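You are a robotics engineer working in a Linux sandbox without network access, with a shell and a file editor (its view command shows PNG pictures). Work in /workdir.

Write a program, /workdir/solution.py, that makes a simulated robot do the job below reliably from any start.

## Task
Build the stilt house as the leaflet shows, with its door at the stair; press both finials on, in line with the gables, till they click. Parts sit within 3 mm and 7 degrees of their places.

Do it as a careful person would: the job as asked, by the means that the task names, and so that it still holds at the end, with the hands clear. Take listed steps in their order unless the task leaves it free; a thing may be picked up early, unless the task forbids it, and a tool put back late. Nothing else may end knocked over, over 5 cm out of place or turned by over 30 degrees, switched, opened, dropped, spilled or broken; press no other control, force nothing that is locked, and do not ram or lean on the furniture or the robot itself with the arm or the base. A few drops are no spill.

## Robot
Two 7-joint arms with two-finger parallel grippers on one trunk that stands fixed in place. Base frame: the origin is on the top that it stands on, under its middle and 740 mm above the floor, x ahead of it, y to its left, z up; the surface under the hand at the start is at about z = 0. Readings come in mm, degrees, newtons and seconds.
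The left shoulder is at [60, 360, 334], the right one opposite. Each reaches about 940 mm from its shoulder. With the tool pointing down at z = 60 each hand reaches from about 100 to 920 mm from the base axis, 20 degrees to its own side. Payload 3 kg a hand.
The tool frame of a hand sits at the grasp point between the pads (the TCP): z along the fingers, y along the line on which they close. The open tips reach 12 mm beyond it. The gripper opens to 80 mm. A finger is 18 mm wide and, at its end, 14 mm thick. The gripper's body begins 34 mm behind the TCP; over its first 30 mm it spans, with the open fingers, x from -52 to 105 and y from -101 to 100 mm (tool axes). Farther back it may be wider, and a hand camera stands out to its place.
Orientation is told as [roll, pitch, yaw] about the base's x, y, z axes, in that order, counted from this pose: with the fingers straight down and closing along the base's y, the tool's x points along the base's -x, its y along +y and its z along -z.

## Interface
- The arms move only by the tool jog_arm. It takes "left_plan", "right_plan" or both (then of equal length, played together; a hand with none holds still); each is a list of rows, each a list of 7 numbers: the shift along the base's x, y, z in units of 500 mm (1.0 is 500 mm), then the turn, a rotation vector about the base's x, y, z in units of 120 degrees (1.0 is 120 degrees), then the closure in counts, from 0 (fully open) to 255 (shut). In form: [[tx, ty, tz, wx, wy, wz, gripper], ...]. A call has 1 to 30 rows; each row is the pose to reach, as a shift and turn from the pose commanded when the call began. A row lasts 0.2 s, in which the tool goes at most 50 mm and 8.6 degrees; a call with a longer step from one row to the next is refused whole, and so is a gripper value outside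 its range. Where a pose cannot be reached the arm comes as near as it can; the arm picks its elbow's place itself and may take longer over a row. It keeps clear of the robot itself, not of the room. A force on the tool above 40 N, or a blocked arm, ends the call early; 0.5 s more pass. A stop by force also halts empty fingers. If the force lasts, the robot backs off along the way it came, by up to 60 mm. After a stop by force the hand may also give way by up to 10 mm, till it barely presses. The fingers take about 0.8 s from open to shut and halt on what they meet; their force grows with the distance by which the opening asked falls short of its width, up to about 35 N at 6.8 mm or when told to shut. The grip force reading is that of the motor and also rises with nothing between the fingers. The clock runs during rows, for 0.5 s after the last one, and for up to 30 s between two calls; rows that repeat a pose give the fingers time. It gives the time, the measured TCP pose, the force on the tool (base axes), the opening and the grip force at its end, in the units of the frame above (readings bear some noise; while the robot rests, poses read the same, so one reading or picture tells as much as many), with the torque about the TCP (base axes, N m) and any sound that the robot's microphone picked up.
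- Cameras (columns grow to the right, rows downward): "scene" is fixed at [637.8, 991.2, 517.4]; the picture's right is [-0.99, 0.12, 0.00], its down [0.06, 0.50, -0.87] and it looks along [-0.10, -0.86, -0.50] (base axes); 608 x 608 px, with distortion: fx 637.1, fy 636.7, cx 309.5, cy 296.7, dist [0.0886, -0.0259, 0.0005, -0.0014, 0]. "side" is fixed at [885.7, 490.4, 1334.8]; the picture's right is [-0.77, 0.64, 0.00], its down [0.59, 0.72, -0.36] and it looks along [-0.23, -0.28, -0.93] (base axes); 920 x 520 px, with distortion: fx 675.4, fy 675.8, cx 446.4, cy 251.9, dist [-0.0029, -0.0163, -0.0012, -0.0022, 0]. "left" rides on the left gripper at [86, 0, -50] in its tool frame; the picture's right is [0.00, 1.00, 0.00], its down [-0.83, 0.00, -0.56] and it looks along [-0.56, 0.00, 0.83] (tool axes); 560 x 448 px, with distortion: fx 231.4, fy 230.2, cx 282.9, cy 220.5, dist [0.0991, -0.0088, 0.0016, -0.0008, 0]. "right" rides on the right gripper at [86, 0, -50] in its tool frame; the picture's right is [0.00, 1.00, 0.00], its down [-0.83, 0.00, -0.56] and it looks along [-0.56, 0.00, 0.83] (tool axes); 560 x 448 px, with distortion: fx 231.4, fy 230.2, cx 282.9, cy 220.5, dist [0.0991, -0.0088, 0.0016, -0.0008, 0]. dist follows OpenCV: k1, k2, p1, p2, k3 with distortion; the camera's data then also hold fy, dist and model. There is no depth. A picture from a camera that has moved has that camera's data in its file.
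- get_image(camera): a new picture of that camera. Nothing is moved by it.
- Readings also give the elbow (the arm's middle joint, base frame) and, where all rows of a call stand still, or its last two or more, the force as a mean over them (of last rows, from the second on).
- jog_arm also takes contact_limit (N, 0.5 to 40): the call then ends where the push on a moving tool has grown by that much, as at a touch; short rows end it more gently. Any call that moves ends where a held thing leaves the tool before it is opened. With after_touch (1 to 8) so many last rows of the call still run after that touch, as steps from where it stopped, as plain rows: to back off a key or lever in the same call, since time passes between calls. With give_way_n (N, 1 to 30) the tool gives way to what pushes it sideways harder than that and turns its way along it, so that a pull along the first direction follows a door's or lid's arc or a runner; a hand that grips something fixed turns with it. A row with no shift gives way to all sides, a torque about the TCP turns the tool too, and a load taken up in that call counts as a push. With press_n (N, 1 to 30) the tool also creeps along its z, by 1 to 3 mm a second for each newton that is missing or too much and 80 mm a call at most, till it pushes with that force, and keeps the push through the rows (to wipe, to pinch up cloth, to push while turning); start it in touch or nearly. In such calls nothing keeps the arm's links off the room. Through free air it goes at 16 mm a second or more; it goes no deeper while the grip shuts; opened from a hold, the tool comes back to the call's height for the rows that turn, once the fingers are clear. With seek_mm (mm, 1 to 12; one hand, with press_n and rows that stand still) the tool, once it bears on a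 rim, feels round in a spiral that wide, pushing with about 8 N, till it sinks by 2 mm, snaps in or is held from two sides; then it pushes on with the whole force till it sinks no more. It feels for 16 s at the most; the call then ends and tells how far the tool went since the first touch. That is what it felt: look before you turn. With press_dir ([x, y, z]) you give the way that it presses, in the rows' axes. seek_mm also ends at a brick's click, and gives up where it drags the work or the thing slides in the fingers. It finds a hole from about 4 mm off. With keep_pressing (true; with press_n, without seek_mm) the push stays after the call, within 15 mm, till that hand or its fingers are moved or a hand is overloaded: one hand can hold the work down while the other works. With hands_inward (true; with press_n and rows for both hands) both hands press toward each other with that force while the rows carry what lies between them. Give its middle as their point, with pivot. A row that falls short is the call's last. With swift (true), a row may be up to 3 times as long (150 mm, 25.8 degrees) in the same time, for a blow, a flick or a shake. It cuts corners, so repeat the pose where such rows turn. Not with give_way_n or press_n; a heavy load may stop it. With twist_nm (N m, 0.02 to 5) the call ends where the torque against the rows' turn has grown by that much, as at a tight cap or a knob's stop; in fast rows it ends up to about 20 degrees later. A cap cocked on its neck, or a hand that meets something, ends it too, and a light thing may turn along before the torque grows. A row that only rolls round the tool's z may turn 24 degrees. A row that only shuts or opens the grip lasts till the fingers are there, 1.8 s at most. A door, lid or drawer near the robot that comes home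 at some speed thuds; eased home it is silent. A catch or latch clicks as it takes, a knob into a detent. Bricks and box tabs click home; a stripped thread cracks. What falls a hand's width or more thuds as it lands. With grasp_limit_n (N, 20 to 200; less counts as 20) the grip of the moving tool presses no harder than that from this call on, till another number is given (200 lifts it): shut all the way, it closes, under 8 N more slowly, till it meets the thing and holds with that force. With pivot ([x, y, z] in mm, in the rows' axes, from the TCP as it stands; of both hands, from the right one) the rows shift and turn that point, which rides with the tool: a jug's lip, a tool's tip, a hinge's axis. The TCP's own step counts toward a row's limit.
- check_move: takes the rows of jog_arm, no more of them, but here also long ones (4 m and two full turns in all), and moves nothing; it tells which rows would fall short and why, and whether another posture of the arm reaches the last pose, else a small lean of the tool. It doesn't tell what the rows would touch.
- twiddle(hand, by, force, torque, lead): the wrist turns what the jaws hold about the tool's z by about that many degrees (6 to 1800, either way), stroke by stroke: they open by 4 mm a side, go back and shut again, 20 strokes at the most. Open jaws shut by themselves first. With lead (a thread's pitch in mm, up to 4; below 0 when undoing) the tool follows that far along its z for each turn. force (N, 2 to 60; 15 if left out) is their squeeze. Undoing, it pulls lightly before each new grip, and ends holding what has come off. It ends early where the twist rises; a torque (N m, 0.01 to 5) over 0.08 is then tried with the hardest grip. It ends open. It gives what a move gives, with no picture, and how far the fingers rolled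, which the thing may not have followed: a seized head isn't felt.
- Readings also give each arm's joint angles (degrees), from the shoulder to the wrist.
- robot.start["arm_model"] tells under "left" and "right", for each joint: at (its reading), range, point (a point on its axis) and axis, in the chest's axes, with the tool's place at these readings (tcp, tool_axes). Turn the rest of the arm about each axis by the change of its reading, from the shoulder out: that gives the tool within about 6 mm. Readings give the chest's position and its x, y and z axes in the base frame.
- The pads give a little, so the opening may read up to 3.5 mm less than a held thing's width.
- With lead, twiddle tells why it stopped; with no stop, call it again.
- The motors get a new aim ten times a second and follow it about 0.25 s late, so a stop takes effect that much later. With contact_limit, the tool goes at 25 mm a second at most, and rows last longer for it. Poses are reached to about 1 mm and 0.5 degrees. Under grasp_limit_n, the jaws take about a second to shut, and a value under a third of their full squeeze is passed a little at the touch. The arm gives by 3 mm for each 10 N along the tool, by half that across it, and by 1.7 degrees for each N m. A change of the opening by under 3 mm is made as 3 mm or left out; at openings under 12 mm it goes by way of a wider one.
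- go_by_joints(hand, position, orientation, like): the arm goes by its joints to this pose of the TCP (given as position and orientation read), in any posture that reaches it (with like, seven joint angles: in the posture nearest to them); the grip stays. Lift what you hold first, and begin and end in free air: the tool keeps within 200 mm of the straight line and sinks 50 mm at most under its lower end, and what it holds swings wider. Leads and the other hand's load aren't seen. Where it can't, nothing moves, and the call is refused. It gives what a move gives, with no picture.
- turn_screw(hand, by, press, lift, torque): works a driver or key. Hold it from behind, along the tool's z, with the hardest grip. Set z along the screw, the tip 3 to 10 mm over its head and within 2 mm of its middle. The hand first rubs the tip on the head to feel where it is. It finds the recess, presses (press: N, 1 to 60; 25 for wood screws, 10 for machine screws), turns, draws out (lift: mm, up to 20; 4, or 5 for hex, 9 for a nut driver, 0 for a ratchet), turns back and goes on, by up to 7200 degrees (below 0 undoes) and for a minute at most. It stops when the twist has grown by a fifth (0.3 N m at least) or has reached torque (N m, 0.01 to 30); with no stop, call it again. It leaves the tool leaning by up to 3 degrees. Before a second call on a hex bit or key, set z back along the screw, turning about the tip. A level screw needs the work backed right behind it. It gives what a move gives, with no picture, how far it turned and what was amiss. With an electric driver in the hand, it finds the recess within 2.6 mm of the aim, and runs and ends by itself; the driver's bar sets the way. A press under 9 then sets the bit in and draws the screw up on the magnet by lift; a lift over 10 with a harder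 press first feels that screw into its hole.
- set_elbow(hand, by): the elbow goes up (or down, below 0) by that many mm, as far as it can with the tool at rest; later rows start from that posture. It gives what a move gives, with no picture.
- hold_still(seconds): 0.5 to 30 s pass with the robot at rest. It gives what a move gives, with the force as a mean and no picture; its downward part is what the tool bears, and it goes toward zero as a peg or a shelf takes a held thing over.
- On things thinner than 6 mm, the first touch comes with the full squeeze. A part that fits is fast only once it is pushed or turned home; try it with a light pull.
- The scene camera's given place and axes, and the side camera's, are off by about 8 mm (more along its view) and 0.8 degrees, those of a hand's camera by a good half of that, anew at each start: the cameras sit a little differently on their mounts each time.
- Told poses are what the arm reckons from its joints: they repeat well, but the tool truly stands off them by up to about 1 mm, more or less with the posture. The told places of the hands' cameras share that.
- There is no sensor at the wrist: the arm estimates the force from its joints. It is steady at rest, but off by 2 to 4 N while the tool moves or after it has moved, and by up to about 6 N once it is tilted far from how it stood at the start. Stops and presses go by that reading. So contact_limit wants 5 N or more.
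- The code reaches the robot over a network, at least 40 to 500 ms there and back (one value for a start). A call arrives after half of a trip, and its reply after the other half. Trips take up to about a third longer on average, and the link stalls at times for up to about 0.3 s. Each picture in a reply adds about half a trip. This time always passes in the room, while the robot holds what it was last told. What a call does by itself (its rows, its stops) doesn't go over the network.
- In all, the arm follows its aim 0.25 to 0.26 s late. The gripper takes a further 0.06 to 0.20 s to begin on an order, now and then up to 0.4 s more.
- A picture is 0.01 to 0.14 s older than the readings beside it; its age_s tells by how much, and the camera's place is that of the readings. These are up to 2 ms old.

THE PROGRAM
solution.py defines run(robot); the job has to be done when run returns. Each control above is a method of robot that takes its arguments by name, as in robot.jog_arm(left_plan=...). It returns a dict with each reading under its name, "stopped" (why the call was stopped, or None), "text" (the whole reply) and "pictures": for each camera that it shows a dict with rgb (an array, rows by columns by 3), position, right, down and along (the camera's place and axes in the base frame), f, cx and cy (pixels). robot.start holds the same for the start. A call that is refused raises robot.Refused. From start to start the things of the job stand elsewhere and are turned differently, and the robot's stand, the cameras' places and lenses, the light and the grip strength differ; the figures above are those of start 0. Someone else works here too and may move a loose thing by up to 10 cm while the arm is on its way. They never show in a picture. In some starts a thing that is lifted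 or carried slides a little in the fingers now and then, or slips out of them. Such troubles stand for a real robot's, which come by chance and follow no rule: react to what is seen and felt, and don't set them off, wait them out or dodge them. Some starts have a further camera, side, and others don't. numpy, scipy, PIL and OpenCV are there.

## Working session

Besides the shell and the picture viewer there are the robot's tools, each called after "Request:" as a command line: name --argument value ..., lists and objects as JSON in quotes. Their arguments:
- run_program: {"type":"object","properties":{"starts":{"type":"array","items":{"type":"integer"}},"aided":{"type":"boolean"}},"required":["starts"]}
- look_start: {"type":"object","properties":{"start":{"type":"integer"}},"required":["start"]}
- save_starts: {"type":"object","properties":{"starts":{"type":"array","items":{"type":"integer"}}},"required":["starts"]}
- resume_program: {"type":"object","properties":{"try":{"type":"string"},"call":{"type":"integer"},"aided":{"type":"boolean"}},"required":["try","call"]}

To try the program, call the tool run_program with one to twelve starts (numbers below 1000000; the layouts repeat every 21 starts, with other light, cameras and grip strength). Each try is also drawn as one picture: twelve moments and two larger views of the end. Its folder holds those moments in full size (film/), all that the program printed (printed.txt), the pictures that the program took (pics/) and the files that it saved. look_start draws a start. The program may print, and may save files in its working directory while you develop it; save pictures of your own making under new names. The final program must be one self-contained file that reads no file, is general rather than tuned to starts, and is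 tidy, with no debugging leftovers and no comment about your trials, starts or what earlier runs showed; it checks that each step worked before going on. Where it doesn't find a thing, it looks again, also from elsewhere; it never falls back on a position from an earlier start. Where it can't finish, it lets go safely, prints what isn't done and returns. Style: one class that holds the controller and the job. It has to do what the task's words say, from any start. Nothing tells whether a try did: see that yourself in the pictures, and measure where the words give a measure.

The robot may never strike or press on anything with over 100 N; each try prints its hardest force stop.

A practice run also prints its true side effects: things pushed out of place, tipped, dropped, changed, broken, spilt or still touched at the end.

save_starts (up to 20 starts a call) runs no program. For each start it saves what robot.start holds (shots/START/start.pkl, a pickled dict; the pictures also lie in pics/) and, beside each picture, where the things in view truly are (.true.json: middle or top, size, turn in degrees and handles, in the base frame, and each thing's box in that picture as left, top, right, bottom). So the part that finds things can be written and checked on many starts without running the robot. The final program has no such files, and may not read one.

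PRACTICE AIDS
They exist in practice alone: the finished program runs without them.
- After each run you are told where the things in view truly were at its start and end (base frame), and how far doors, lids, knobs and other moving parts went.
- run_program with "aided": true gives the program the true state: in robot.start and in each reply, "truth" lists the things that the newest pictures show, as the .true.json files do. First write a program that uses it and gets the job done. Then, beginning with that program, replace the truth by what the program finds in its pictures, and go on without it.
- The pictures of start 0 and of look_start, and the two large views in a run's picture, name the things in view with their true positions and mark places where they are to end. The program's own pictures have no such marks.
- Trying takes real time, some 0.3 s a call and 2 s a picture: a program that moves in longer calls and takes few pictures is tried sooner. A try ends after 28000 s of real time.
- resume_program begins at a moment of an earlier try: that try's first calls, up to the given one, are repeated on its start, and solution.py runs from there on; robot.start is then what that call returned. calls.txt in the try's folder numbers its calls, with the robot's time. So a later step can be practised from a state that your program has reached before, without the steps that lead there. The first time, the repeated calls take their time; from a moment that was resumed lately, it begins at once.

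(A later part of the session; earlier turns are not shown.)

Request:
run_program --starts '[150,151,152,153,154,155,156,157,158,159,160,161]'

```text
start 150: the program ran to its end; ended at 953 s after 469 calls; force stops 0; side effects: none; picture: runs/035_start150/film.png
truly, at the start (base frame, mm): garden board middle [603.0, 128.0, 9.0], turned 84.0 degrees; stilt middle [592.0, -195.0, 42.0], turned 90.0 degrees; stilt middle [544.0, -195.0, 42.0], turned 90.0 degrees; stilt middle [496.0, -195.0, 42.0], turned 90.0 degrees; stilt middle [448.0, -195.0, 42.0], turned 90.0 degrees; house floor middle [551.0, 334.0, 18.0], turned -13.0 degrees; window wall middle [558.0, -60.0, 37.0], turned 90.0 degrees; door wall middle [613.0, -60.0, 37.0], turned 90.0 degrees; gable middle [503.0, -60.0, 58.0], turned 90.0 degrees; gable middle [448.0, -60.0, 58.0], turned 90.0 degrees; tiled stair middle [382.0, 311.0, 29.0], turned 20.0 degrees; model jar middle [481.0, 496.0, 17.0], turned -77.0 degrees; house roof middle [630.0, 564.0, 45.0], turned -63.0 degrees; crossed finial middle [366.0, 497.0, 8.0], turned -11.0 degrees; crossed finial middle [382.0, 195.0, 8.0], turned -4.0 degrees; leaflet middle [220.0, 58.0, 133.0], turned 83.0 degrees
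truly, at the end (base frame, mm): garden board middle [604.0, 129.0, 9.0], turned 83.0 degrees; stilt middle [555.0, 90.0, 41.0], turned -97.0 degrees; stilt middle [607.0, 173.0, 42.0], turned 173.0 degrees; stilt middle [566.0, 178.0, 42.0], turned -97.0 degrees; stilt middle [597.0, 86.0, 42.0], turned -97.0 degrees; house floor middle [581.0, 131.0, 84.0], turned -96.0 degrees; window wall middle [546.0, 135.0, 95.0], turned 84.0 degrees; door wall middle [617.0, 127.0, 95.0], turned 84.0 degrees; gable middle [575.0, 72.0, 116.0], turned 174.0 degrees; gable middle [588.0, 191.0, 116.0], turned 174.0 degrees; tiled stair middle [658.0, 123.0, 42.0], turned 84.0 degrees; model jar middle [671.0, 168.0, 30.0], turned 92.0 degrees; house roof middle [581.0, 131.0, 151.0], turned -96.0 degrees; crossed finial middle [588.0, 187.0, 205.0], turned 84.0 degrees; crossed finial middle [575.0, 74.0, 205.0], turned -97.0 degrees
Trying again: the stilt has left the fingers.
END clock 953 cpu 115 real 1291 calls 469
MISHAPS [('stilt', 1)] OPEN []

start 151: the program ran to its end; ended at 867 s after 454 calls; force stops 0; side effects: none; picture: runs/035_start151/film.png
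truly, at the start (base frame, mm): garden board middle [577.0, 110.0, 9.0], turned -11.0 degrees; stilt middle [592.0, -245.0, 42.0], turned 90.0 degrees; stilt middle [544.0, -245.0, 42.0], turned 90.0 degrees; stilt middle [496.0, -245.0, 42.0], turned 90.0 degrees; stilt middle [448.0, -245.0, 42.0], turned 90.0 degrees; house floor middle [611.0, 331.0, 18.0], turned 85.0 degrees; window wall middle [558.0, -110.0, 37.0], turned 90.0 degrees; door wall middle [613.0, -110.0, 37.0], turned 90.0 degrees; gable middle [503.0, -110.0, 58.0], turned 90.0 degrees; gable middle [448.0, -110.0, 58.0], turned 90.0 degrees; tiled stair middle [572.0, 469.0, 29.0], turned -18.0 degrees; model jar middle [709.0, 332.0, 17.0], turned -131.0 degrees; house roof middle [410.0, 343.0, 45.0], turned 175.0 degrees; crossed finial middle [701.0, 388.0, 8.0], turned 153.0 degrees; crossed finial middle [513.0, 588.0, 8.0], turned -95.0 degrees
truly, at the end (base frame, mm): garden board middle [580.0, 111.0, 9.0], turned -11.0 degrees; stilt middle [545.0, 163.0, 42.0], turned 79.0 degrees; stilt middle [631.0, 146.0, 41.0], turned 79.0 degrees; stilt middle [537.0, 121.0, 41.0], turned -11.0 degrees; stilt middle [623.0, 104.0, 42.0], turned 169.0 degrees; house floor middle [584.0, 134.0, 84.0], turned -10.0 degrees; window wall middle [590.0, 169.0, 95.0], turned 170.0 degrees; door wall middle [577.0, 99.0, 95.0], turned 170.0 degrees; gable middle [525.0, 144.0, 116.0], turned -100.0 degrees; gable middle [641.0, 123.0, 116.0], turned -100.0 degrees; tiled stair middle [569.0, 59.0, 42.0], turned -11.0 degrees; model jar middle [614.0, 42.0, 30.0], turned -177.0 degrees; house roof middle [583.0, 134.0, 151.0], turned 170.0 degrees; crossed finial middle [527.0, 144.0, 205.0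], turned 170.0 degrees; crossed finial middle [639.0, 123.0, 205.0], turned -10.0 degrees
Trying again: the floor has left the fingers.
END clock 866 cpu 111 real 1227 calls 454
MISHAPS [('floor', 1)] OPEN []

start 152: the program ran to its end; ended at 726 s after 413 calls; force stops 0; side effects: none; picture: runs/035_start152/film.png
truly, at the start (base frame, mm): garden board middle [531.0, 60.0, 9.0], turned 90.0 degrees; stilt middle [592.0, -245.0, 42.0], turned 90.0 degrees; stilt middle [544.0, -245.0, 42.0], turned 90.0 degrees; stilt middle [496.0, -245.0, 42.0], turned 90.0 degrees; stilt middle [448.0, -245.0, 42.0], turned 90.0 degrees; house floor middle [653.0, 346.0, 18.0], turned 79.0 degrees; window wall middle [558.0, -110.0, 37.0], turned 90.0 degrees; door wall middle [613.0, -110.0, 37.0], turned 90.0 degrees; gable middle [503.0, -110.0, 58.0], turned 90.0 degrees; gable middle [448.0, -110.0, 58.0], turned 90.0 degrees; tiled stair middle [500.0, 511.0, 29.0], turned -151.0 degrees; model jar middle [711.0, 218.0, 17.0], turned -113.0 degrees; house roof middle [455.0, 342.0, 45.0], turned -44.0 degrees; crossed finial middle [325.0, 384.0, 8.0], turned 99.0 degrees; crossed finial middle [631.0, 493.0, 8.0], turned -87.0 degrees
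truly, at the end (base frame, mm): garden board middle [532.0, 61.0, 9.0], turned 90.0 degrees; stilt middle [488.0, 16.0, 41.0], turned 90.0 degrees; stilt middle [488.0, 105.0, 42.0], turned 91.0 degrees; stilt middle [530.0, 17.0, 42.0], turned 90.0 degrees; stilt middle [530.0, 105.0, 42.0], turned -90.0 degrees; house floor middle [509.0, 61.0, 84.0], turned -90.0 degrees; window wall middle [473.0, 60.0, 95.0], turned 91.0 degrees; door wall middle [544.0, 61.0, 95.0], turned 90.0 degrees; gable middle [509.0, 2.0, 116.0], turned 1.0 degrees; gable middle [509.0, 120.0, 116.0], turned -179.0 degrees; tiled stair middle [585.0, 61.0, 42.0], turned 91.0 degrees; model jar middle [594.0, 108.0, 30.0], turned 116.0 degrees; house roof middle [509.0, 60.0, 151.0], turned -90.0 degrees; crossed finial middle [509.0, 117.0, 205.0], turned 91.0 degrees; crossed finial middle [509.0, 3.0, 205.0], turned -90.0 degrees
END clock 726 cpu 102 real 1050 calls 413
MISHAPS [] OPEN []

start 153: the program ran to its end; ended at 852 s after 433 calls; force stops 0; side effects: none; picture: runs/035_start153/film.png
truly, at the start (base frame, mm): garden board middle [586.0, 79.0, 9.0], turned -169.0 degrees; stilt middle [592.0, -245.0, 42.0], turned 90.0 degrees; stilt middle [544.0, -245.0, 42.0], turned 90.0 degrees; stilt middle [496.0, -245.0, 42.0], turned 90.0 degrees; stilt middle [448.0, -245.0, 42.0], turned 90.0 degrees; house floor middle [684.0, 516.0, 18.0], turned -82.0 degrees; window wall middle [558.0, -110.0, 37.0], turned 90.0 degrees; door wall middle [613.0, -110.0, 37.0], turned 90.0 degrees; gable middle [503.0, -110.0, 58.0], turned 90.0 degrees; gable middle [448.0, -110.0, 58.0], turned 90.0 degrees; tiled stair middle [528.0, 481.0, 29.0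], turned -158.0 degrees; model jar middle [514.0, 418.0, 17.0], turned 89.0 degrees; house roof middle [464.0, 290.0, 45.0], turned -177.0 degrees; crossed finial middle [422.0, 17.0, 8.0], turned -169.0 degrees; crossed finial middle [611.0, 390.0, 8.0], turned -107.0 degrees; leaflet middle [215.0, 10.0, 133.0], turned 86.0 degrees
truly, at the end (base frame, mm): garden board middle [586.0, 80.0, 9.0], turned -169.0 degrees; stilt middle [638.0, 46.0, 42.0], turned 101.0 degrees; stilt middle [552.0, 28.0, 42.0], turned 101.0 degrees; stilt middle [630.0, 87.0, 42.0], turned -169.0 degrees; stilt middle [544.0, 69.0, 42.0], turned -169.0 degrees; house floor middle [591.0, 58.0, 84.0], turned 12.0 degrees; window wall middle [599.0, 23.0, 95.0], turned 12.0 degrees; door wall middle [584.0, 93.0, 95.0], turned 12.0 degrees; gable middle [649.0, 70.0, 116.0], turned 102.0 degrees; gable middle [533.0, 45.0, 116.0], turned 102.0 degrees; tiled stair middle [576.0, 133.0, 42.0], turned -169.0 degrees; model jar middle [528.0, 132.0, 30.0], turned 126.0 degrees; house roof middle [592.0, 58.0, 151.0], turned -168.0 degrees; crossed finial middle [536.0, 46.0, 205.0], turned -168.0 degrees; crossed finial middle [648.0, 69.0, 205.0], turned 11.0 degrees
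Trying again: the floor is not where it was.
END clock 852 cpu 110 real 1210 calls 433
MISHAPS [('floor', 1)] OPEN []

start 154: the program ran to its end; ended at 895 s after 451 calls; force stops 0; side effects: none; picture: runs/035_start154/film.png
truly, at the start (base frame, mm): garden board middle [494.0, 95.0, 9.0], turned 63.0 degrees; stilt middle [592.0, -245.0, 42.0], turned 90.0 degrees; stilt middle [544.0, -245.0, 42.0], turned 90.0 degrees; stilt middle [496.0, -245.0, 42.0], turned 90.0 degrees; stilt middle [448.0, -245.0, 42.0], turned 90.0 degrees; house floor middle [645.0, 379.0, 18.0], turned -86.0 degrees; window wall middle [558.0, -110.0, 37.0], turned 90.0 degrees; door wall middle [613.0, -110.0, 37.0], turned 90.0 degrees; gable middle [503.0, -110.0, 58.0], turned 90.0 degrees; gable middle [448.0, -110.0, 58.0], turned 90.0 degrees; tiled stair middle [634.0, 512.0, 29.0], turned -115.0 degrees; model jar middle [667.0, 185.0, 17.0], turned -29.0 degrees; house roof middle [489.0, 322.0, 45.0], turned 92.0 degrees; crossed finial middle [511.0, 567.0, 8.0], turned -172.0 degrees; crossed finial middle [525.0, 476.0, 8.0], turned -149.0 degrees; leaflet middle [205.0, 83.0, 133.0], turned 91.0 degrees
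truly, at the end (base frame, mm): garden board middle [494.0, 94.0, 9.0], turned 63.0 degrees; stilt middle [435.0, 76.0, 42.0], turned -117.0 degrees; stilt middle [476.0, 154.0, 42.0], turned 63.0 degrees; stilt middle [473.0, 56.0, 42.0], turned -118.0 degrees; stilt middle [513.0, 134.0, 42.0], turned -117.0 degrees; house floor middle [474.0, 105.0, 84.0], turned 63.0 degrees; window wall middle [443.0, 121.0, 95.0], turned 63.0 degrees; door wall middle [506.0, 89.0, 95.0], turned 63.0 degrees; gable middle [447.0, 52.0, 116.0], turned -27.0 degrees; gable middle [502.0, 158.0, 116.0], turned 153.0 degrees; tiled stair middle [541.0, 70.0, 42.0], turned 62.0 degrees; model jar middle [571.0, 108.0, 30.0], turned -174.0 degrees; house roof middle [474.0, 105.0, 151.0], turned -117.0 degrees; crossed finial middle [501.0, 155.0, 205.0], turned 63.0 degrees; crossed finial middle [448.0, 54.0, 205.0], turned -118.0 degrees
Trying again: the finial is not felt where it was seen.
END clock 894 cpu 110 real 1247 calls 451
MISHAPS [('finial', 1)] OPEN []

start 155: the program ran to its end; ended at 972 s after 479 calls; force stops 0; side effects: none; picture: runs/035_start155/film.png
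truly, at the start (base frame, mm): garden board middle [581.0, 100.0, 9.0], turned -127.0 degrees; stilt middle [592.0, -245.0, 42.0], turned 90.0 degrees; stilt middle [544.0, -245.0, 42.0], turned 90.0 degrees; stilt middle [496.0, -245.0, 42.0], turned 90.0 degrees; stilt middle [448.0, -245.0, 42.0], turned 90.0 degrees; house floor middle [317.0, 461.0, 18.0], turned 9.0 degrees; window wall middle [558.0, -110.0, 37.0], turned 90.0 degrees; door wall middle [613.0, -110.0, 37.0], turned 90.0 degrees; gable middle [503.0, -110.0, 58.0], turned 90.0 degrees; gable middle [448.0, -110.0, 58.0], turned 90.0 degrees; tiled stair middle [514.0, 536.0, 29.0], turned -136.0 degrees; model jar middle [377.0, 144.0, 17.0], turned -135.0 degrees; house roof middle [445.0, 323.0, 45.0], turned -176.0 degrees; crossed finial middle [657.0, 489.0, 8.0], turned 13.0 degrees; crossed finial middle [279.0, 351.0, 8.0], turned 109.0 degrees; leaflet middle [200.0, 84.0, 133.0], turned 91.0 degrees
truly, at the end (base frame, mm): garden board middle [581.0, 100.0, 9.0], turned -127.0 degrees; stilt middle [643.0, 109.0, 42.0], turned 53.0 degrees; stilt middle [590.0, 39.0, 42.0], turned -127.0 degrees; stilt middle [609.0, 134.0, 41.0], turned -127.0 degrees; stilt middle [556.0, 64.0, 42.0], turned 53.0 degrees; house floor middle [599.0, 87.0, 84.0], turned 53.0 degrees; window wall middle [628.0, 66.0, 95.0], turned 53.0 degrees; door wall middle [571.0, 109.0, 95.0], turned 53.0 degrees; gable middle [635.0, 135.0, 116.0], turned 143.0 degrees; gable middle [564.0, 39.0, 116.0], turned -37.0 degrees; tiled stair middle [538.0, 132.0, 42.0], turned -126.0 degrees; model jar middle [504.0, 100.0, 30.0], turned -73.0 degrees; house roof middle [600.0, 88.0, 151.0], turned -127.0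 degrees; crossed finial middle [634.0, 134.0, 205.0], turned 53.0 degrees; crossed finial middle [566.0, 42.0, 205.0], turned -127.0 degrees
Trying again: the finial is not where it was.
END clock 972 cpu 117 real 1302 calls 479
MISHAPS [('finial', 1)] OPEN []

start 156: the program ran to its end; ended at 862 s after 417 calls; force stops 0; side effects: none; picture: runs/035_start156/film.png
truly, at the start (base frame, mm): garden board middle [598.0, 88.0, 9.0], turned 96.0 degrees; stilt middle [592.0, -245.0, 42.0], turned 90.0 degrees; stilt middle [544.0, -245.0, 42.0], turned 90.0 degrees; stilt middle [496.0, -245.0, 42.0], turned 90.0 degrees; stilt middle [448.0, -245.0, 42.0], turned 90.0 degrees; house floor middle [610.0, 314.0, 18.0], turned 100.0 degrees; window wall middle [558.0, -110.0, 37.0], turned 90.0 degrees; door wall middle [613.0, -110.0, 37.0], turned 90.0 degrees; gable middle [503.0, -110.0, 58.0], turned 90.0 degrees; gable middle [448.0, -110.0, 58.0], turned 90.0 degrees; tiled stair middle [636.0, 434.0, 29.0], turned -66.0 degrees; model jar middle [432.0, 256.0, 17.0], turned -46.0 degrees; house roof middle [401.0, 414.0, 45.0], turned 176.0 degrees; crossed finial middle [558.0, 496.0, 8.0], turned -91.0 degrees; crossed finial middle [519.0, 399.0, 8.0], turned 92.0 degrees
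truly, at the end (base frame, mm): garden board middle [599.0, 89.0, 9.0], turned 96.0 degrees; stilt middle [560.0, 41.0, 41.0], turned 96.0 degrees; stilt middle [551.0, 128.0, 42.0], turned 96.0 degrees; stilt middle [602.0, 46.0, 42.0], turned -84.0 degrees; stilt middle [593.0, 133.0, 41.0], turned -84.0 degrees; house floor middle [577.0, 87.0, 84.0], turned 96.0 degrees; window wall middle [541.0, 83.0, 95.0], turned 96.0 degrees; door wall middle [612.0, 91.0, 95.0], turned 96.0 degrees; gable middle [583.0, 28.0, 116.0], turned 6.0 degrees; gable middle [571.0, 147.0, 116.0], turned -174.0 degrees; tiled stair middle [652.0, 96.0, 42.0], turned 96.0 degrees; model jar middle [656.0, 143.0, 30.0], turned -101.0 degrees; house roof middle [577.0, 87.0, 151.0], turned 96.0 degrees; crossed finial middle [583.0, 30.0, 205.0], turned 95.0 degrees; crossed finial middle [571.0, 144.0, 205.0], turned 96.0 degrees
END clock 862 cpu 100 real 1173 calls 417
MISHAPS [] OPEN []

start 157: the program ran to its end; ended at 990 s after 494 calls; force stops 0; side effects: none; picture: runs/035_start157/film.png
truly, at the start (base frame, mm): garden board middle [504.0, 81.0, 9.0], turned -6.0 degrees; stilt middle [542.0, -245.0, 42.0], turned 90.0 degrees; stilt middle [494.0, -245.0, 42.0], turned 90.0 degrees; stilt middle [446.0, -245.0, 42.0], turned 90.0 degrees; stilt middle [398.0, -245.0, 42.0], turned 90.0 degrees; house floor middle [618.0, 364.0, 18.0], turned -66.0 degrees; window wall middle [508.0, -110.0, 37.0], turned 90.0 degrees; door wall middle [563.0, -110.0, 37.0], turned 90.0 degrees; gable middle [453.0, -110.0, 58.0], turned 90.0 degrees; gable middle [398.0, -110.0, 58.0], turned 90.0 degrees; tiled stair middle [514.0, 527.0, 29.0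], turned -100.0 degrees; model jar middle [303.0, 562.0, 17.0], turned 26.0 degrees; house roof middle [436.0, 314.0, 45.0], turned 90.0 degrees; crossed finial middle [250.0, 318.0, 8.0], turned 12.0 degrees; crossed finial middle [338.0, 406.0, 8.0], turned 176.0 degrees; leaflet middle [230.0, 62.0, 133.0], turned 94.0 degrees
truly, at the end (base frame, mm): garden board middle [503.0, 82.0, 9.0], turned -6.0 degrees; stilt middle [465.0, 130.0, 42.0], turned -96.0 degrees; stilt middle [552.0, 121.0, 41.0], turned -96.0 degrees; stilt middle [460.0, 89.0, 42.0], turned 174.0 degrees; stilt middle [547.0, 79.0, 42.0], turned 174.0 degrees; house floor middle [506.0, 105.0, 84.0], turned -6.0 degrees; window wall middle [510.0, 140.0, 95.0], turned 174.0 degrees; door wall middle [502.0, 70.0, 95.0], turned -6.0 degrees; gable middle [447.0, 111.0, 116.0], turned 84.0 degrees; gable middle [565.0, 99.0, 116.0], turned 84.0 degrees; tiled stair middle [498.0, 29.0, 42.0], turned -6.0 degrees; model jar middle [544.0, 15.0, 30.0], turned 160.0 degrees; house roof middle [507.0, 105.0, 151.0], turned 174.0 degrees; crossed finial middle [564.0, 99.0, 205.0], turned -6.0 degrees; crossed finial middle [451.0, 111.0, 205.0], turned 173.0 degrees
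Trying again: the finial cannot be gripped.
Trying again: the finial is not where it was.
END clock 990 cpu 135 real 1374 calls 494
MISHAPS [('finial', 5)] OPEN []

start 158: the program ran to its end; ended at 818 s after 433 calls; force stops 0; side effects: none; picture: runs/035_start158/film.png
truly, at the start (base frame, mm): garden board middle [476.0, 79.0, 9.0], turned 4.0 degrees; stilt middle [592.0, -245.0, 42.0], turned 90.0 degrees; stilt middle [544.0, -245.0, 42.0], turned 90.0 degrees; stilt middle [496.0, -245.0, 42.0], turned 90.0 degrees; stilt middle [448.0, -245.0, 42.0], turned 90.0 degrees; house floor middle [665.0, 294.0, 18.0], turned 105.0 degrees; window wall middle [558.0, -110.0, 37.0], turned 90.0 degrees; door wall middle [613.0, -110.0, 37.0], turned 90.0 degrees; gable middle [503.0, -110.0, 58.0], turned 90.0 degrees; gable middle [448.0, -110.0, 58.0], turned 90.0 degrees; tiled stair middle [328.0, 483.0, 29.0], turned -100.0 degrees; model jar middle [527.0, 483.0, 17.0], turned 164.0 degrees; house roof middle [464.0, 322.0, 45.0], turned 118.0 degrees; crossed finial middle [613.0, 546.0, 8.0], turned 166.0 degrees; crossed finial middle [499.0, 558.0, 8.0], turned 85.0 degrees; leaflet middle [260.0, 173.0, 133.0], turned 91.0 degrees
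truly, at the end (base frame, mm): garden board middle [476.0, 79.0, 9.0], turned 4.0 degrees; stilt middle [429.0, 120.0, 42.0], turned 95.0 degrees; stilt middle [517.0, 127.0, 42.0], turned 94.0 degrees; stilt middle [432.0, 78.0, 42.0], turned -176.0 degrees; stilt middle [520.0, 85.0, 42.0], turned -176.0 degrees; house floor middle [475.0, 102.0, 84.0], turned -175.0 degrees; window wall middle [472.0, 137.0, 95.0], turned -175.0 degrees; door wall middle [478.0, 67.0, 95.0], turned 5.0 degrees; gable middle [416.0, 97.0, 116.0], turned 95.0 degrees; gable middle [534.0, 107.0, 116.0], turned 95.0 degrees; tiled stair middle [481.0, 26.0, 42.0], turned 4.0 degrees; model jar middle [528.0, 21.0, 30.0], turned -77.0 degrees; house roof middle [475.0, 102.0, 151.0], turned -175.0 degrees; crossed finial middle [418.0, 97.0, 205.0], turned 4.0 degrees; crossed finial middle [532.0, 107.0, 205.0], turned 6.0 degrees; leaflet middle [260.0, 173.0, 133.0], turned 91.0 degrees
END clock 818 cpu 113 real 1172 calls 433
MISHAPS [] OPEN []

start 159: the program ran to its end; ended at 316 s after 164 calls; force stops 0; side effects: hut stilt2 is still touched; picture: runs/035_start159/film.png
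truly, at the start (base frame, mm): garden board middle [561.0, 109.0, 9.0], turned -83.0 degrees; stilt middle [592.0, -245.0, 42.0], turned 90.0 degrees; stilt middle [544.0, -245.0, 42.0], turned 90.0 degrees; stilt middle [496.0, -245.0, 42.0], turned 90.0 degrees; stilt middle [448.0, -245.0, 42.0], turned 90.0 degrees; house floor middle [649.0, 366.0, 18.0], turned -20.0 degrees; window wall middle [558.0, -110.0, 37.0], turned 90.0 degrees; door wall middle [613.0, -110.0, 37.0], turned 90.0 degrees; gable middle [503.0, -110.0, 58.0], turned 90.0 degrees; gable middle [448.0, -110.0, 58.0], turned 90.0 degrees; tiled stair middle [673.0, 577.0, 29.0], turned -141.0 degrees; model jar middle [547.0, 532.0, 17.0], turned -144.0 degrees; house roof middle [464.0, 315.0, 45.0], turned 89.0 degrees; crossed finial middle [260.0, 480.0, 8.0], turned -63.0 degrees; crossed finial middle [329.0, 377.0, 8.0], turned -157.0 degrees
truly, at the end (base frame, mm): garden board middle [562.0, 109.0, 9.0], turned -83.0 degrees; stilt middle [601.0, 158.0, 42.0], turned 98.0 degrees; stilt middle [611.0, 71.0, 42.0], turned 98.0 degrees; stilt middle [464.0, 439.0, 295.0], turned 0.0 degrees; stilt middle [559.0, 153.0, 42.0], turned 98.0 degrees; house floor middle [649.0, 366.0, 18.0], turned -20.0 degrees; window wall middle [558.0, -110.0, 37.0], turned 90.0 degrees; door wall middle [613.0, -110.0, 37.0], turned 90.0 degrees; gable middle [503.0, -110.0, 58.0], turned 90.0 degrees; gable middle [448.0, -110.0, 58.0], turned 90.0 degrees; tiled stair middle [673.0, 577.0, 29.0], turned -141.0 degrees; model jar middle [547.0, 532.0, 17.0], turned -144.0 degrees; house roof middle [464.0, 315.0, 45.0], turned 89.0 degrees; crossed finial middle [260.0, 480.0, 8.0], turned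 -63.0 degrees; crossed finial middle [329.0, 377.0, 8.0], turned -157.0 degrees
Trying again: the stilt has left the fingers.
Trying again: the stilt has left the fingers.
Not done, since the stilt is not found again. Not in place: stilt, floor, window wall, door wall, gable, gable, jar, stair, roof, finial, finial.
END clock 316 cpu 60 real 480 calls 164
MISHAPS [('stilt', 1), ('stilt', 1)] OPEN ['stilt', 'floor', 'window wall', 'door wall', 'gable', 'gable', 'jar', 'stair', 'roof', 'finial', 'finial']

start 160: the program ran to its end; ended at 893 s after 452 calls; force stops 0; side effects: none; picture: runs/035_start160/film.png
truly, at the start (base frame, mm): garden board middle [511.0, 95.0, 9.0], turned 88.0 degrees; stilt middle [592.0, -245.0, 42.0], turned 90.0 degrees; stilt middle [544.0, -245.0, 42.0], turned 90.0 degrees; stilt middle [496.0, -245.0, 42.0], turned 90.0 degrees; stilt middle [448.0, -245.0, 42.0], turned 90.0 degrees; house floor middle [664.0, 320.0, 18.0], turned 142.0 degrees; window wall middle [558.0, -110.0, 37.0], turned 90.0 degrees; door wall middle [613.0, -110.0, 37.0], turned 90.0 degrees; gable middle [503.0, -110.0, 58.0], turned 90.0 degrees; gable middle [448.0, -110.0, 58.0], turned 90.0 degrees; tiled stair middle [691.0, 532.0, 29.0], turned 42.0 degrees; model jar middle [392.0, 469.0, 17.0], turned 106.0 degrees; house roof middle [472.0, 334.0, 45.0], turned -133.0 degrees; crossed finial middle [249.0, 334.0, 8.0], turned 151.0 degrees; crossed finial middle [447.0, 477.0, 8.0], turned 53.0 degrees
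truly, at the end (base frame, mm): garden board middle [511.0, 95.0, 9.0], turned 88.0 degrees; stilt middle [465.0, 53.0, 42.0], turned 88.0 degrees; stilt middle [469.0, 141.0, 41.0], turned 87.0 degrees; stilt middle [507.0, 51.0, 41.0], turned -92.0 degrees; stilt middle [511.0, 139.0, 42.0], turned -92.0 degrees; house floor middle [487.0, 95.0, 84.0], turned 87.0 degrees; window wall middle [452.0, 97.0, 95.0], turned 87.0 degrees; door wall middle [523.0, 93.0, 95.0], turned 87.0 degrees; gable middle [485.0, 36.0, 116.0], turned -3.0 degrees; gable middle [490.0, 155.0, 116.0], turned 177.0 degrees; tiled stair middle [564.0, 92.0, 42.0], turned 87.0 degrees; model jar middle [575.0, 139.0, 30.0], turned -60.0 degrees; house roof middle [487.0, 94.0, 151.0], turned 87.0 degrees; crossed finial middle [490.0, 151.0, 205.0], turned 87.0 degrees; crossed finial middle [485.0, 37.0, 205.0], turned -93.0 degrees
END clock 893 cpu 116 real 1258 calls 452
MISHAPS [] OPEN []

start 161: the program ran to its end; ended at 862 s after 463 calls; force stops 0; side effects: none; picture: runs/035_start161/film.png
truly, at the start (base frame, mm): garden board middle [634.0, 82.0, 9.0], turned 3.0 degrees; stilt middle [592.0, -245.0, 42.0], turned 90.0 degrees; stilt middle [544.0, -245.0, 42.0], turned 90.0 degrees; stilt middle [496.0, -245.0, 42.0], turned 90.0 degrees; stilt middle [448.0, -245.0, 42.0], turned 90.0 degrees; house floor middle [630.0, 421.0, 18.0], turned 31.0 degrees; window wall middle [558.0, -110.0, 37.0], turned 90.0 degrees; door wall middle [613.0, -110.0, 37.0], turned 90.0 degrees; gable middle [503.0, -110.0, 58.0], turned 90.0 degrees; gable middle [448.0, -110.0, 58.0], turned 90.0 degrees; tiled stair middle [286.0, 453.0, 29.0],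 turned 15.0 degrees; model jar middle [632.0, 225.0, 17.0], turned -90.0 degrees; house roof middle [460.0, 315.0, 45.0], turned 87.0 degrees; crossed finial middle [486.0, 136.0, 8.0], turned 171.0 degrees; crossed finial middle [302.0, 376.0, 8.0], turned 39.0 degrees
truly, at the end (base frame, mm): garden board middle [634.0, 83.0, 9.0], turned 3.0 degrees; stilt middle [588.0, 125.0, 42.0], turned 93.0 degrees; stilt middle [676.0, 129.0, 41.0], turned 93.0 degrees; stilt middle [590.0, 83.0, 42.0], turned -177.0 degrees; stilt middle [678.0, 87.0, 42.0], turned -177.0 degrees; house floor middle [633.0, 106.0, 84.0], turned 3.0 degrees; window wall middle [631.0, 142.0, 95.0], turned -177.0 degrees; door wall middle [635.0, 71.0, 95.0], turned -177.0 degrees; gable middle [574.0, 104.0, 116.0], turned 93.0 degrees; gable middle [694.0, 109.0, 116.0], turned 93.0 degrees; tiled stair middle [637.0, 29.0, 42.0], turned 3.0 degrees; model jar middle [684.0, 24.0, 30.0], turned 97.0 degrees; house roof middle [634.0, 106.0, 151.0], turned 3.0 degrees; crossed finial middle [577.0, 104.0, 205.0], turned -177.0 degrees; crossed finial middle [691.0, 109.0, 205.0], turned 3.0 degrees
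Trying again: the jar is not where it was.
Trying again: the finial is not felt where it was seen.
END clock 862 cpu 118 real 1216 calls 463
MISHAPS [('jar', 1), ('finial', 1)] OPEN []
```

```bash
cd /workdir; tail -60 runs/035_start159/log.txt | cut -c1-220; cat src/p4_motion.py
```

```text
board 0.35 [557 113  10]; leafle 0.43 [204  31 132]; window 0.61 [ 557 -108   37]; door w 0.59 [ 612 -108   37]; gable 0.73 [ 501 -108   58]; gable 0.70 [ 446 -108   58]; stilt 0.59 [ 495 -244   41]; stilt 0.59 [ 543 -24
eyes [-5.3  0.4  2.7] [-0.3 -0.  -0.1] [-6.2  1.4 -2.3] [-0.2 -0.1  0.2]
== stilt 0 @call 34 t=68
 plan right c24 w12 lean 0/0 open 32/28
 [39] confirm m0.77 [-0.1  1.4 -0.1] [ 0.   0.  -1.7]
 [49] load m0.71/0.74 s1 [-0.7  0.3 -0.3] [-0.  -0.9  0.8] base [-0.  0.  0.] [-0.1  0.  -0. ] vis [135, 71]
 [52] load m0.65/0.64 s0 [ 0.4 -0.   0.1] [0.  0.7 0.5] base [0. 0. 0.] [-0. -0. -0.] vis [135, 58]
 lower -0.0 F [-0.8 -2.6  4. ] off [ 0.5  0.2 -0. ]
 [58] seat m0.68 [ 0.2  0.2 -0. ] [ 0.1 -0.1  0.3]
== stilt 1 @call 58 t=110
 plan right c11 w12 lean 0/0 open 32/28
 [61] confirm m0.73 [ 0.1  1.5 -0. ] [ 0.   0.  -1.5]
 [69] load m0.75/0.75 s1 [-0.7  0.2 -0.1] [-0.4 -0.7  0.7] base [ 0.  0. -0.] [ 0.  0. -0.] vis [132, 59]
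 [72] load m0.68/0.71 s0 [ 0.2  0.  -0. ] [-0.   0.2  0.3] base [ 0.  0. -0.] [-0.  0. -0.] vis [132, 54]
 lower 0.1 F [ 1.4 -1.7  0.1] off [0.4 0.3 0.1]
 [78] seat m0.68 [ 0.2  0.2 -0. ] [ 0.  -0.3 -0.1]
== stilt 2 @call 78 t=142
 plan right c23 w12 lean 0/0 open 32/28
 [82] confirm m0.77 [-0.3  1.4 -0. ] [-0.  -0.   2.3]
   [87] jog_arm stopped=stopped in row 13 (right hand): the held thing left the tool; the commanded pose is now the measured one heard: thud
 [87] MISS stilt by lose m0.77 at [ 518.6 -200.5  155.3] held
Trying again: the stilt has left the fingers.
   find level=True 0.18 (array([ 489., -210.,   36.]), [-0.0, 0.0, 1.0])
   find level=False 0.75 (array([ 467., -199.,    5.]), [-0.91, 0.4, -0.02])
  [94] best place stilt m0.75 views 3 [ 467.2 -199.2    4.9] [-0.91, 0.4, -0.02]
  [99] best place stilt m0.75 views 5 [ 467.5 -199.     5. ] [-0.92, 0.4, 0.0]
  check wind 0.63/1289 door 0.65/1449 gabl 0.56/847 gabl 0.55/955 stil 0.46/416
== stilt 2 @call 99 t=176
 plan right c23 w12 lean 0/0 open 32/28
 [102] confirm m0.80 [-0.1  1.3  0. ] [-0. -0.  1.]
 [112] load m0.67/0.78 s1 [-0.8  0.6 -0.5] [ 0.2 -1.   0.6] base [ 0.  -0.   0.1] [-0. -0.  0.] vis [151, 87]
 [115] load m0.76/0.74 s1 [ 1.  -0.   0.1] [0.  1.  0.1] base [0.  0.1 0. ] [-0.  0.  0.] vis [151, 84]
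   [117] jog_arm stopped=stopped in row 7 (right hand): the force on the tool changed by as much as was asked; the commanded pose now lies on the row's line, as far along as t
 lower 10.9 F [-1.2 -3.  -0.2] off [-0.1  0.3 10.9]
  rub 2 10.9 -> 0.3
 [123] seat m0.75 [0.3 0.4 0. ] [ 0.2 -0.2  0.4]
== stilt 3 @call 123 t=221
 plan left c233 w60.87318294804055 lean 0/0 open 80/77
 [129] confirm m0.74 [ 0.4 -1.1  0. ] [-0.  0.  0.]
 [133] MISS stilt by lose m0.74 at [ 467.2 -193.8   73. ] held
Trying again: the stilt has left the fingers.
   find level=True 0.18 (array([ 447., -105.,   41.]), [0.0, 0.0, 1.0])
   find level=False 0.32 (array([ 502., -125.,   25.]), [0.03, -0.85, -0.53])
  [144] best place stilt m0.32 views 3 [ 502.4 -124.7   25.2] [0.03, -0.85, -0.53]
   find level=True 0.33 (array([ 502., -124.,   25.]), [0.02, -0.85, -0.53])
   find level=False 0.35 (array([ 501., -107.,   77.]), [0.01, 0.97, -0.25])
  [146] best place stilt m0.35 views 3 [ 501.4 -107.3   77.3] [0.01, 0.97, -0.25]
   find level=True 0.00 None
   find level=False 0.00 None
  [153] best place stilt m0.02 views 6 [ 466.6 -187.1   15.8] [-0.9, 0.42, 0.13]
   find level=True 0.12 (array([551., 554.,   6.]), [0.08, 1.0, 0.01])
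   find level=False 0.21 (array([542., 502.,  19.]), [0.05, 0.99, -0.1])
  [160] best place stilt m0.21 views 9 [541.6 501.9  19.2] [0.05, 0.99, -0.1]
Not done, since the stilt is not found again. Not in place: stilt, floor, window wall, door wall, gable, gable, jar, stair, roof, finial, finial.
END clock 316 cpu 60 real 480 calls 164
MISHAPS [('stilt', 1), ('stilt', 1)] OPEN ['stilt', 'floor', 'window wall', 'door wall', 'gable', 'gable', 'jar', 'stair', 'roof', 'finial', 'finial']
    # ------------------------------------------------------------------ moving

    def rows(self, arm, poses):
        """The rows that lead a tool from where it stands through these poses."""
        return [[*(shift / 500).tolist(), *(turn / 120).tolist(), arm.closure]
                for shift, turn in (self.difference(arm.tool, pose) for pose in poses)]

    def line(self, start, end, step=ROW_SHIFT):
        """Poses a row apart on the straight way between two poses."""
        shift, turn = self.difference(start, end)
        count = int(max(norm(shift) / step, norm(turn) / self.ROW_TURN)) + 1
        return [self.moved(start, shift * k / count, turn * k / count) for k in range(1, count + 1)]

    def note_move(self, reply):
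        """Takes in the reply to a move. Tells whether the move went to its end."""
        self.note_readings(reply)
        self.clicked |= any(sound in str(reply.get("heard")) for sound in ("snap", "click"))
        for arm in self.arms.values():
            if arm.load and arm.opening < arm.width - 3.5:
                self.lose(arm.load, "has left the fingers")
        return not reply["stopped"] and "out of reach" not in reply["text"]

    def jog(self, arm, poses, **options):
        """Leads a tool through poses. Tells whether it went to their end without a stop."""
        for first in range(0, len(poses), 20):
            plan = {f"{arm.name}_plan": self.rows(arm, poses[first:first + 20])}
            if not self.note_move(self.robot.jog_arm(**plan, **options)):
                return False
        return True

    def change_posture(self, arm, joints):
        """Brings an arm into another posture, with its tool where it is."""
        turn = Rotation.from_matrix((arm.told @ self.TOOL_DOWN)[:3, :3])
        try:
            return self.note_move(self.robot.go_by_joints(
                hand=arm.name, position=arm.told[:3, 3].tolist(),
                orientation=turn.as_euler("xyz", degrees=True).tolist(), like=joints.tolist()))
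        except self.robot.Refused:
            arm.vain.append(arm.tool)
            return False

    def glide(self, arm, goal, step=ROW_SHIFT, **options):
        return self.jog(arm, self.line(arm.tool, goal, step), **options)

    def set_opening(self, arm, opening):
        arm.closure = int(round(255 * (1 - min(opening, self.FULL_OPENING) / self.FULL_OPENING)))
        self.jog(arm, [arm.tool])

    def arc(self, arm, start, end, twist):
        """Poses a row apart on a way round the shoulder, turning about the vertical by twist."""
        centre = arm.points[0, :2]
        near, far = (complex(*(pose[:2, 3] - centre)) for pose in (start, end))
        sweep = np.angle(far / near)
        _, swing = self.difference(start, self.moved(end, turn=(0, 0, -twist)))
        rise = end[2, 3] - start[2, 3]
        length = norm([abs(far) - abs(near), sweep * max(abs(near), abs(far)), rise])
        count = int(max(length / self.ROW_SHIFT, norm([twist, norm(swing)]) / self.ROW_TURN)) + 1
        poses = []
        for share in np.arange(1, count + 1) / count:
            place = near * np.exp(1j * sweep * share) * (1 + (abs(far / near) - 1) * share) - near
            poses.append(self.moved(self.moved(start, turn=swing * share),
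                                    (place.real, place.imag, rise * share), (0, 0, twist * share)))
        return poses

    def view_pose(self, target, distance, heading, dip):
        """The tool pose from which the camera looks at a point along a heading, dipping by dip."""
        tool = self.spun(heading) @ self.pose(turn=(0, dip - 56, 0)) @ self.TOOL_DOWN
        camera = self.CAMERA_PLACE + distance * self.CAMERA_AXIS
        return self.moved(tool, np.asarray(target) - tool[:3, :3] @ camera)
```

View /workdir/runs/035_start159/film.png

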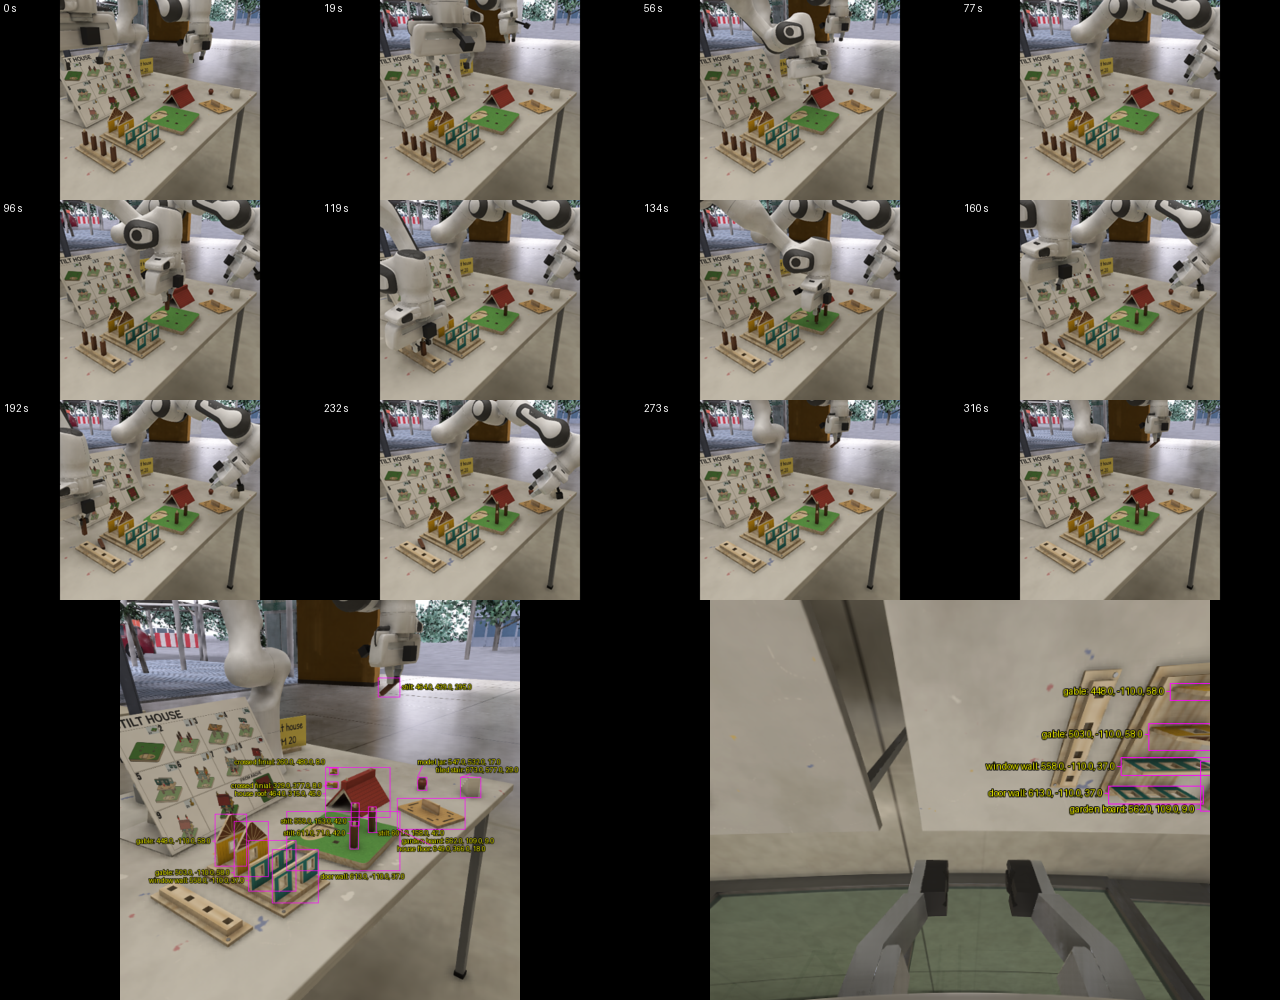

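```bash
cd /workdir; python dev/calls.py 035_start159 128 136 2>&1 | cut -c1-260; cat src/p90_stock.py
```

```text
128 jog_ l 19  t237 [ 472.5 -204.2   84.1] [ -0.  -0. -90.] F [ 0.7  1.2 -0.6] w80.0 g0  
129 img left
130 jog_ l 1  t238 [ 472.1 -203.9   82.5] [ -0.  -0. -90.] F [ 0.9 -0.1  0.2] w80.0 g0  
131 jog_ l 12 {'contact_limit': 9} t242 [ 473.  -204.9   13.8] [  0.   0. -90.] F [ 0.5  0.5 -0.3] w80.0 g0  
132 jog_ l 1  t243 [ 473.7 -210.7   17.1] [  0.  -0. -89.] F [  4.9 -12.5  -0.3] w27.3 g37  
133 jog_ l 7  t245 [ 472.9 -204.6   84. ] [  0.   0. -90.] F [1.2 0.8 0.1] w11.2 g37  
134 jog_ l 3  t246 [ 472.5 -204.6  170.3] [  0.   0. -90.] F [-0.5  0.9 -0.1] w11.2 g37  
135 go_b l 0  t248 [ 472.1 -204.5  169.8] [  0.   0. -90.] F [ 0.1 -0.1 -0.2] w11.2 g37  
136 jog_ l 20  t252 [480.4 440.2 320.7] [-0. -0.  0.] F [ 0.4 -1.2 -0.3] w11.2 g37  
    # ------------------------------------------------------------------ taking stock

    def look_from(self, arm, target, distance, heading, dip):
        """A view of a point from there, or None if the hand does not get there."""
        stance = self.stance(arm, self.view_pose(target, distance, heading, dip))
        roomy = stance and self.gap_to_things(stance, self.standing()) > 24
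        return self.look(arm) if roomy and self.try_travel(arm, stance) else None

    def look_over(self, hand):
        """Views from high up of a hand's side of the table."""
        views = [self.look_from(self.arms[hand], *outlook) for outlook in self.OUTLOOKS[hand]]
        return [view for view in views if view]

    def look_about(self, place, distance, dip, count):
        """Views of a place from some sides, by the nearer hand as far as it gets there."""
        views, taken = [], []
        for arm in sorted(self.arms.values(), key=lambda each: norm(each.points[0] - place)):
            if len(views) < count and not arm.load:
                self.keep_away(self.other(arm), place)
                side = np.sign(arm.points[0, 1])
                for heading in -side * np.array([0, 80, 160, -70, 120, 40, -35, 200]):
                    wanted = len(views) < count and all(abs((heading - each + 180) % 360 - 180) > 35
                                                        for each in taken)
                    if wanted and (view := self.look_from(arm, place, distance, heading, dip)):
                        views.append(view)
                        taken.append(heading)
        return views

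    def keep_away(self, arm, place):
        """Parks an arm that stands near a place."""
        balls = self.arm_balls(arm)
        if (norm(balls[:, :2] - place[:2], axis=1) - balls[:, 3]).min() < 170:
            self.park(arm)

    def first_rests(self, kind):
        """How a part is laid out for the job."""
        heights = {"stilt": 6, "gable": 16, "window wall": 16, "door wall": 16, "finial": 8}
        return self.pose([(0, 0, heights.get(kind, 0))], (0, 90 * (kind == "finial"), 0))

    def fallen_rests(self, shape, count=2000):
        """Many ways in which a part may lie: on any side or aslant, on the table or on things."""
        hull = ConvexHull(shape.corners)
        slants = self.random.normal(size=(count, 3)) * self.random.choice((1e-3, 0.15, 0.6), (count, 1))
        downs = self.unit(hull.equations[self.some_faces(hull, count), :3] + slants)
        poses = self.pose(turn=self.unit(np.cross(downs, (0, 0, -1))) * np.degrees(np.arccos(-downs[:, 2:])))
        poses[:, 2, 3] = (self.random.choice((0, 0, 0, 0, 8, 17, 17, 17, 45, 74), count)
                          - (poses[:, 2, :3] @ shape.corners.T).min(axis=1))
        return poses

    def discover(self, kind, views):
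        """Finds a thing as it is laid out; if the views do not show it, it is sought in more."""
        for more in (None, "left", "right"):
            views = views + (self.look_over(more) if more else [])
            thing, merit = self.find(kind, views, self.first_rests(kind))
            if merit > (0.1 if kind == "board" else 0.25):
                self.things.append(thing)
                return thing
        raise RuntimeError(f"no {kind} is seen")

    def add_rack(self, kind):
        """Puts a rack under the row of parts that stand in it."""
        places = np.array([thing.pose[:2, 3] for thing in self.things if thing.kind in self.RACKS[kind]])
        x, y = np.linalg.svd(places - places.mean(axis=0))[2][0]
        pose = self.pose((*places.mean(axis=0), 0), (0, 0, np.degrees(np.arctan2(y, x))))
        self.things.append(self.make_thing(kind, pose))

    def calibrate(self, views, things, reaches):
        """Finds how both cameras sit on their mounts from things that many views share."""
        for view in views:
            view.play = 0.3
        groups = [([thing], self.on_level(4, 4)) for thing in things]
        self.fit(views, groups, reaches, eyes=list(self.arms.values()))

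    def calibrate_roughly(self, views):
        """Turns each view so that it shows the board in its place, and calibrates from that."""
        pose, aligned = self.board.pose, []
        for view in views:
            merit = self.search_about(self.board, [view], pose, self.spread(10, (0, 0, 2)),
                                      self.spread(5, 1))
            if merit > 0.45:
                camera = self.camera(view)
                view.offset = inv(camera) @ pose @ inv(self.board.pose) @ camera
                aligned.append(view)
            self.board.pose = pose
        self.calibrate(aligned, [self.board], (2, 3, 2, 2))

    def tell_walls_apart(self, views):
        """Swaps the two walls if the views suit that better."""
        walls = [thing for thing in self.things if thing.kind in ("window wall", "door wall")]
        merits = []
        for _ in range(2):
            walls[0].pose, walls[1].pose = walls[1].pose, walls[0].pose
            merits.append(sum(self.merit(wall, views) for wall in walls))
        if merits[0] > merits[1]:
            walls[0].pose, walls[1].pose = walls[1].pose, walls[0].pose

    def take_stock(self):
        """Finds the board, the leaflet and all parts, and calibrates both cameras on them."""
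        sides = {hand: self.look_over(hand) for hand in ("right", "left")}
        views = sides["right"] + sides["left"]
        self.board = self.discover("board", views)
        self.calibrate_roughly(views)
        self.discover("leaflet", views)
        for rack, kinds in self.RACKS.items():
            for kind in kinds:
                self.discover(kind, sides["right"])
            self.add_rack(rack)
        self.tell_walls_apart(sides["right"])
        for kind in ("roof", "floor", "jar", "finial", "finial", "stair"):
            self.discover(kind, sides["left"])
        for arm in self.arms.values():
            side = np.sign(arm.points[0, 1])
            near = (self.look_from(arm, self.middle(self.board), 240, -side * heading, dip)
                    for heading, dip in ((160, 75), (80, 55), (0, 70)))
            views += [view for view in near if view]
            self.park(arm)
        parts = [thing for thing in self.things if thing.kind != "leaflet"]
        self.calibrate(views, parts, (4, 3, 2, 1.5, 1.5))
        corners = np.vstack([self.corners(thing)[:, :2] for thing in self.things])
        self.table = corners.min(axis=0), corners.max(axis=0)

    # ------------------------------------------------------------------ finding a part again

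    def best_place(self, thing, views, distance):
        """Where the views best show a missing part, with the merit.

        It may be where it was, in a seat close by, shifted on the table, or fallen over.
        """
        near, found = (self.middle(thing), distance), []
        seats = [seat for seat in self.seats if seat.kind == thing.kind and not self.occupant(seat)
                 and norm((self.home(seat) - thing.pose)[:2, 3]) < 12]
        seated = [min(self.goals(seat), key=lambda goal: abs(self.twist(goal, thing.pose))) for seat in seats]
        for pose in [thing.pose] + seated:
            same = self.changed(thing, pose=pose)
            found.append((same, self.search_about(same, views, pose, self.spread(2, 4), self.spread(1.5, 2))))
        rests = np.array([self.first_rests(thing.kind)[0], thing.pose])
        for level in (True, False):
            if max(merit for _, merit in found) < 0.6:
                found.append(self.find(thing.kind, views, rests, near, level))
            rests = self.fallen_rests(thing.shape)
        return max(found, key=lambda each: each[1])

    def seek(self, thing):
        """Looks for a missing part about its last place, in ever wider rings. Returns the close views."""
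        place, views = np.append(self.middle(thing)[:2], max(40, 0.6 * self.middle(thing)[2])), []
        for distance, dip, ring in ((270, 65, 200), (330, 48, 300), (420, 75, 900)):
            views += self.look_about(place, distance, dip, 3)
            found, merit = self.best_place(thing, views, ring) if views else (None, 0)
            if merit > 0.25:
                self.things.append(found)
                close = self.look_about(self.middle(found), 150 + thing.shape.radius, 60, 2)
                self.things.pop()
                found, merit = self.best_place(found, close + views[-3:], 40)
                if merit > 0.4:
                    thing.pose = self.raised(found.pose, max(0, -self.lowest(found)))
                    return close + views
        raise RuntimeError(f"the {thing.kind} is not found again")

    def clash(self, one, other):
        """Whether two parts reach well into each other."""
        return any(self.depth_in(planes, self.carry(inv(outer.pose), self.points(inner))).max() > 4
                   for inner, outer in ((one, other), (other, one)) for planes in outer.shape.planes)

    def check_things(self, things, views):
        """Measures things anew in views that show them; those that are not there go missing.

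        Parts that others have been built upon cannot have left their seats. A loose part
        cannot be where another one has come to lie.
        """
        for thing in things:
            if thing.seat and not self.has_headroom(thing, thing.pose):
                continue
            if self.is_loose(thing) and any(self.clash(thing, other) for other in self.things
                                            if other.astray and other is not thing):
                self.miss(thing)
            elif sum(self.visible_edges(view, thing, self.things)[3].sum() for view in views) > 60:
                seen = self.changed(thing)
                self.things = self.without(self.things, [thing])
                merit = self.search_about(seen, views, seen.pose, self.spread(1.5, 2), self.spread(1.5, 2))
                self.things.append(thing)
                shift, turn = self.difference(thing.pose, seen.pose)
                if merit < 0.2 or (merit > 0.4 and (norm(shift) > 3.5 or norm(turn) > 6)):
                    self.miss(thing)

    def landed(self, thing):
        """The pose of a part that has sunk straight down onto what is below it."""
        points = self.points(thing, 4)
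        heights = points[:, 2] - self.levels(points, self.standing(thing))
        return self.raised(thing.pose, -max(0, heights.min()))

    def miss(self, thing):
        """Notes that a thing is not where it was taken to be."""
        if self.holder(thing):
            self.holder(thing).load = None
            thing.pose = self.landed(thing)
        self.things = self.without(self.things, [thing])
        self.missing.append(thing)
        thing.seat, thing.astray = None, True

    def find_missing(self):
        """Finds all missing parts again, and checks what lies round about them."""
        for arm in self.arms.values():
            if self.missing and not arm.load:
                self.back_off(arm)
        checked = []
        while self.missing:
            thing, start = self.missing[0], self.missing[0].pose
            views = self.seek(thing)
            if thing is self.board:
                for part in self.house()[1:]:
                    part.pose = thing.pose @ inv(start) @ part.pose
            self.things.append(self.missing.pop(0))
            self.measure_house(views)
            self.settle(thing)
            checked.append(thing)
            near = [each for each in self.without(self.standing(), checked + self.missing)
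                    if each.kind not in self.FIXTURES
                    and norm(self.middle(each) - self.middle(thing)) < 120 + each.shape.radius]
            self.check_things(near, views)
            checked += near

    def back_off(self, arm):
        """Takes a low hand straight up, if it is free to go."""
        way = self.leg(arm, [self.raised(arm.tool, max(0, 170 - arm.tool[2, 3]))], self.gap)
        if way:
            self.jog(arm, [stance.tool for stance in way[1:]])
```

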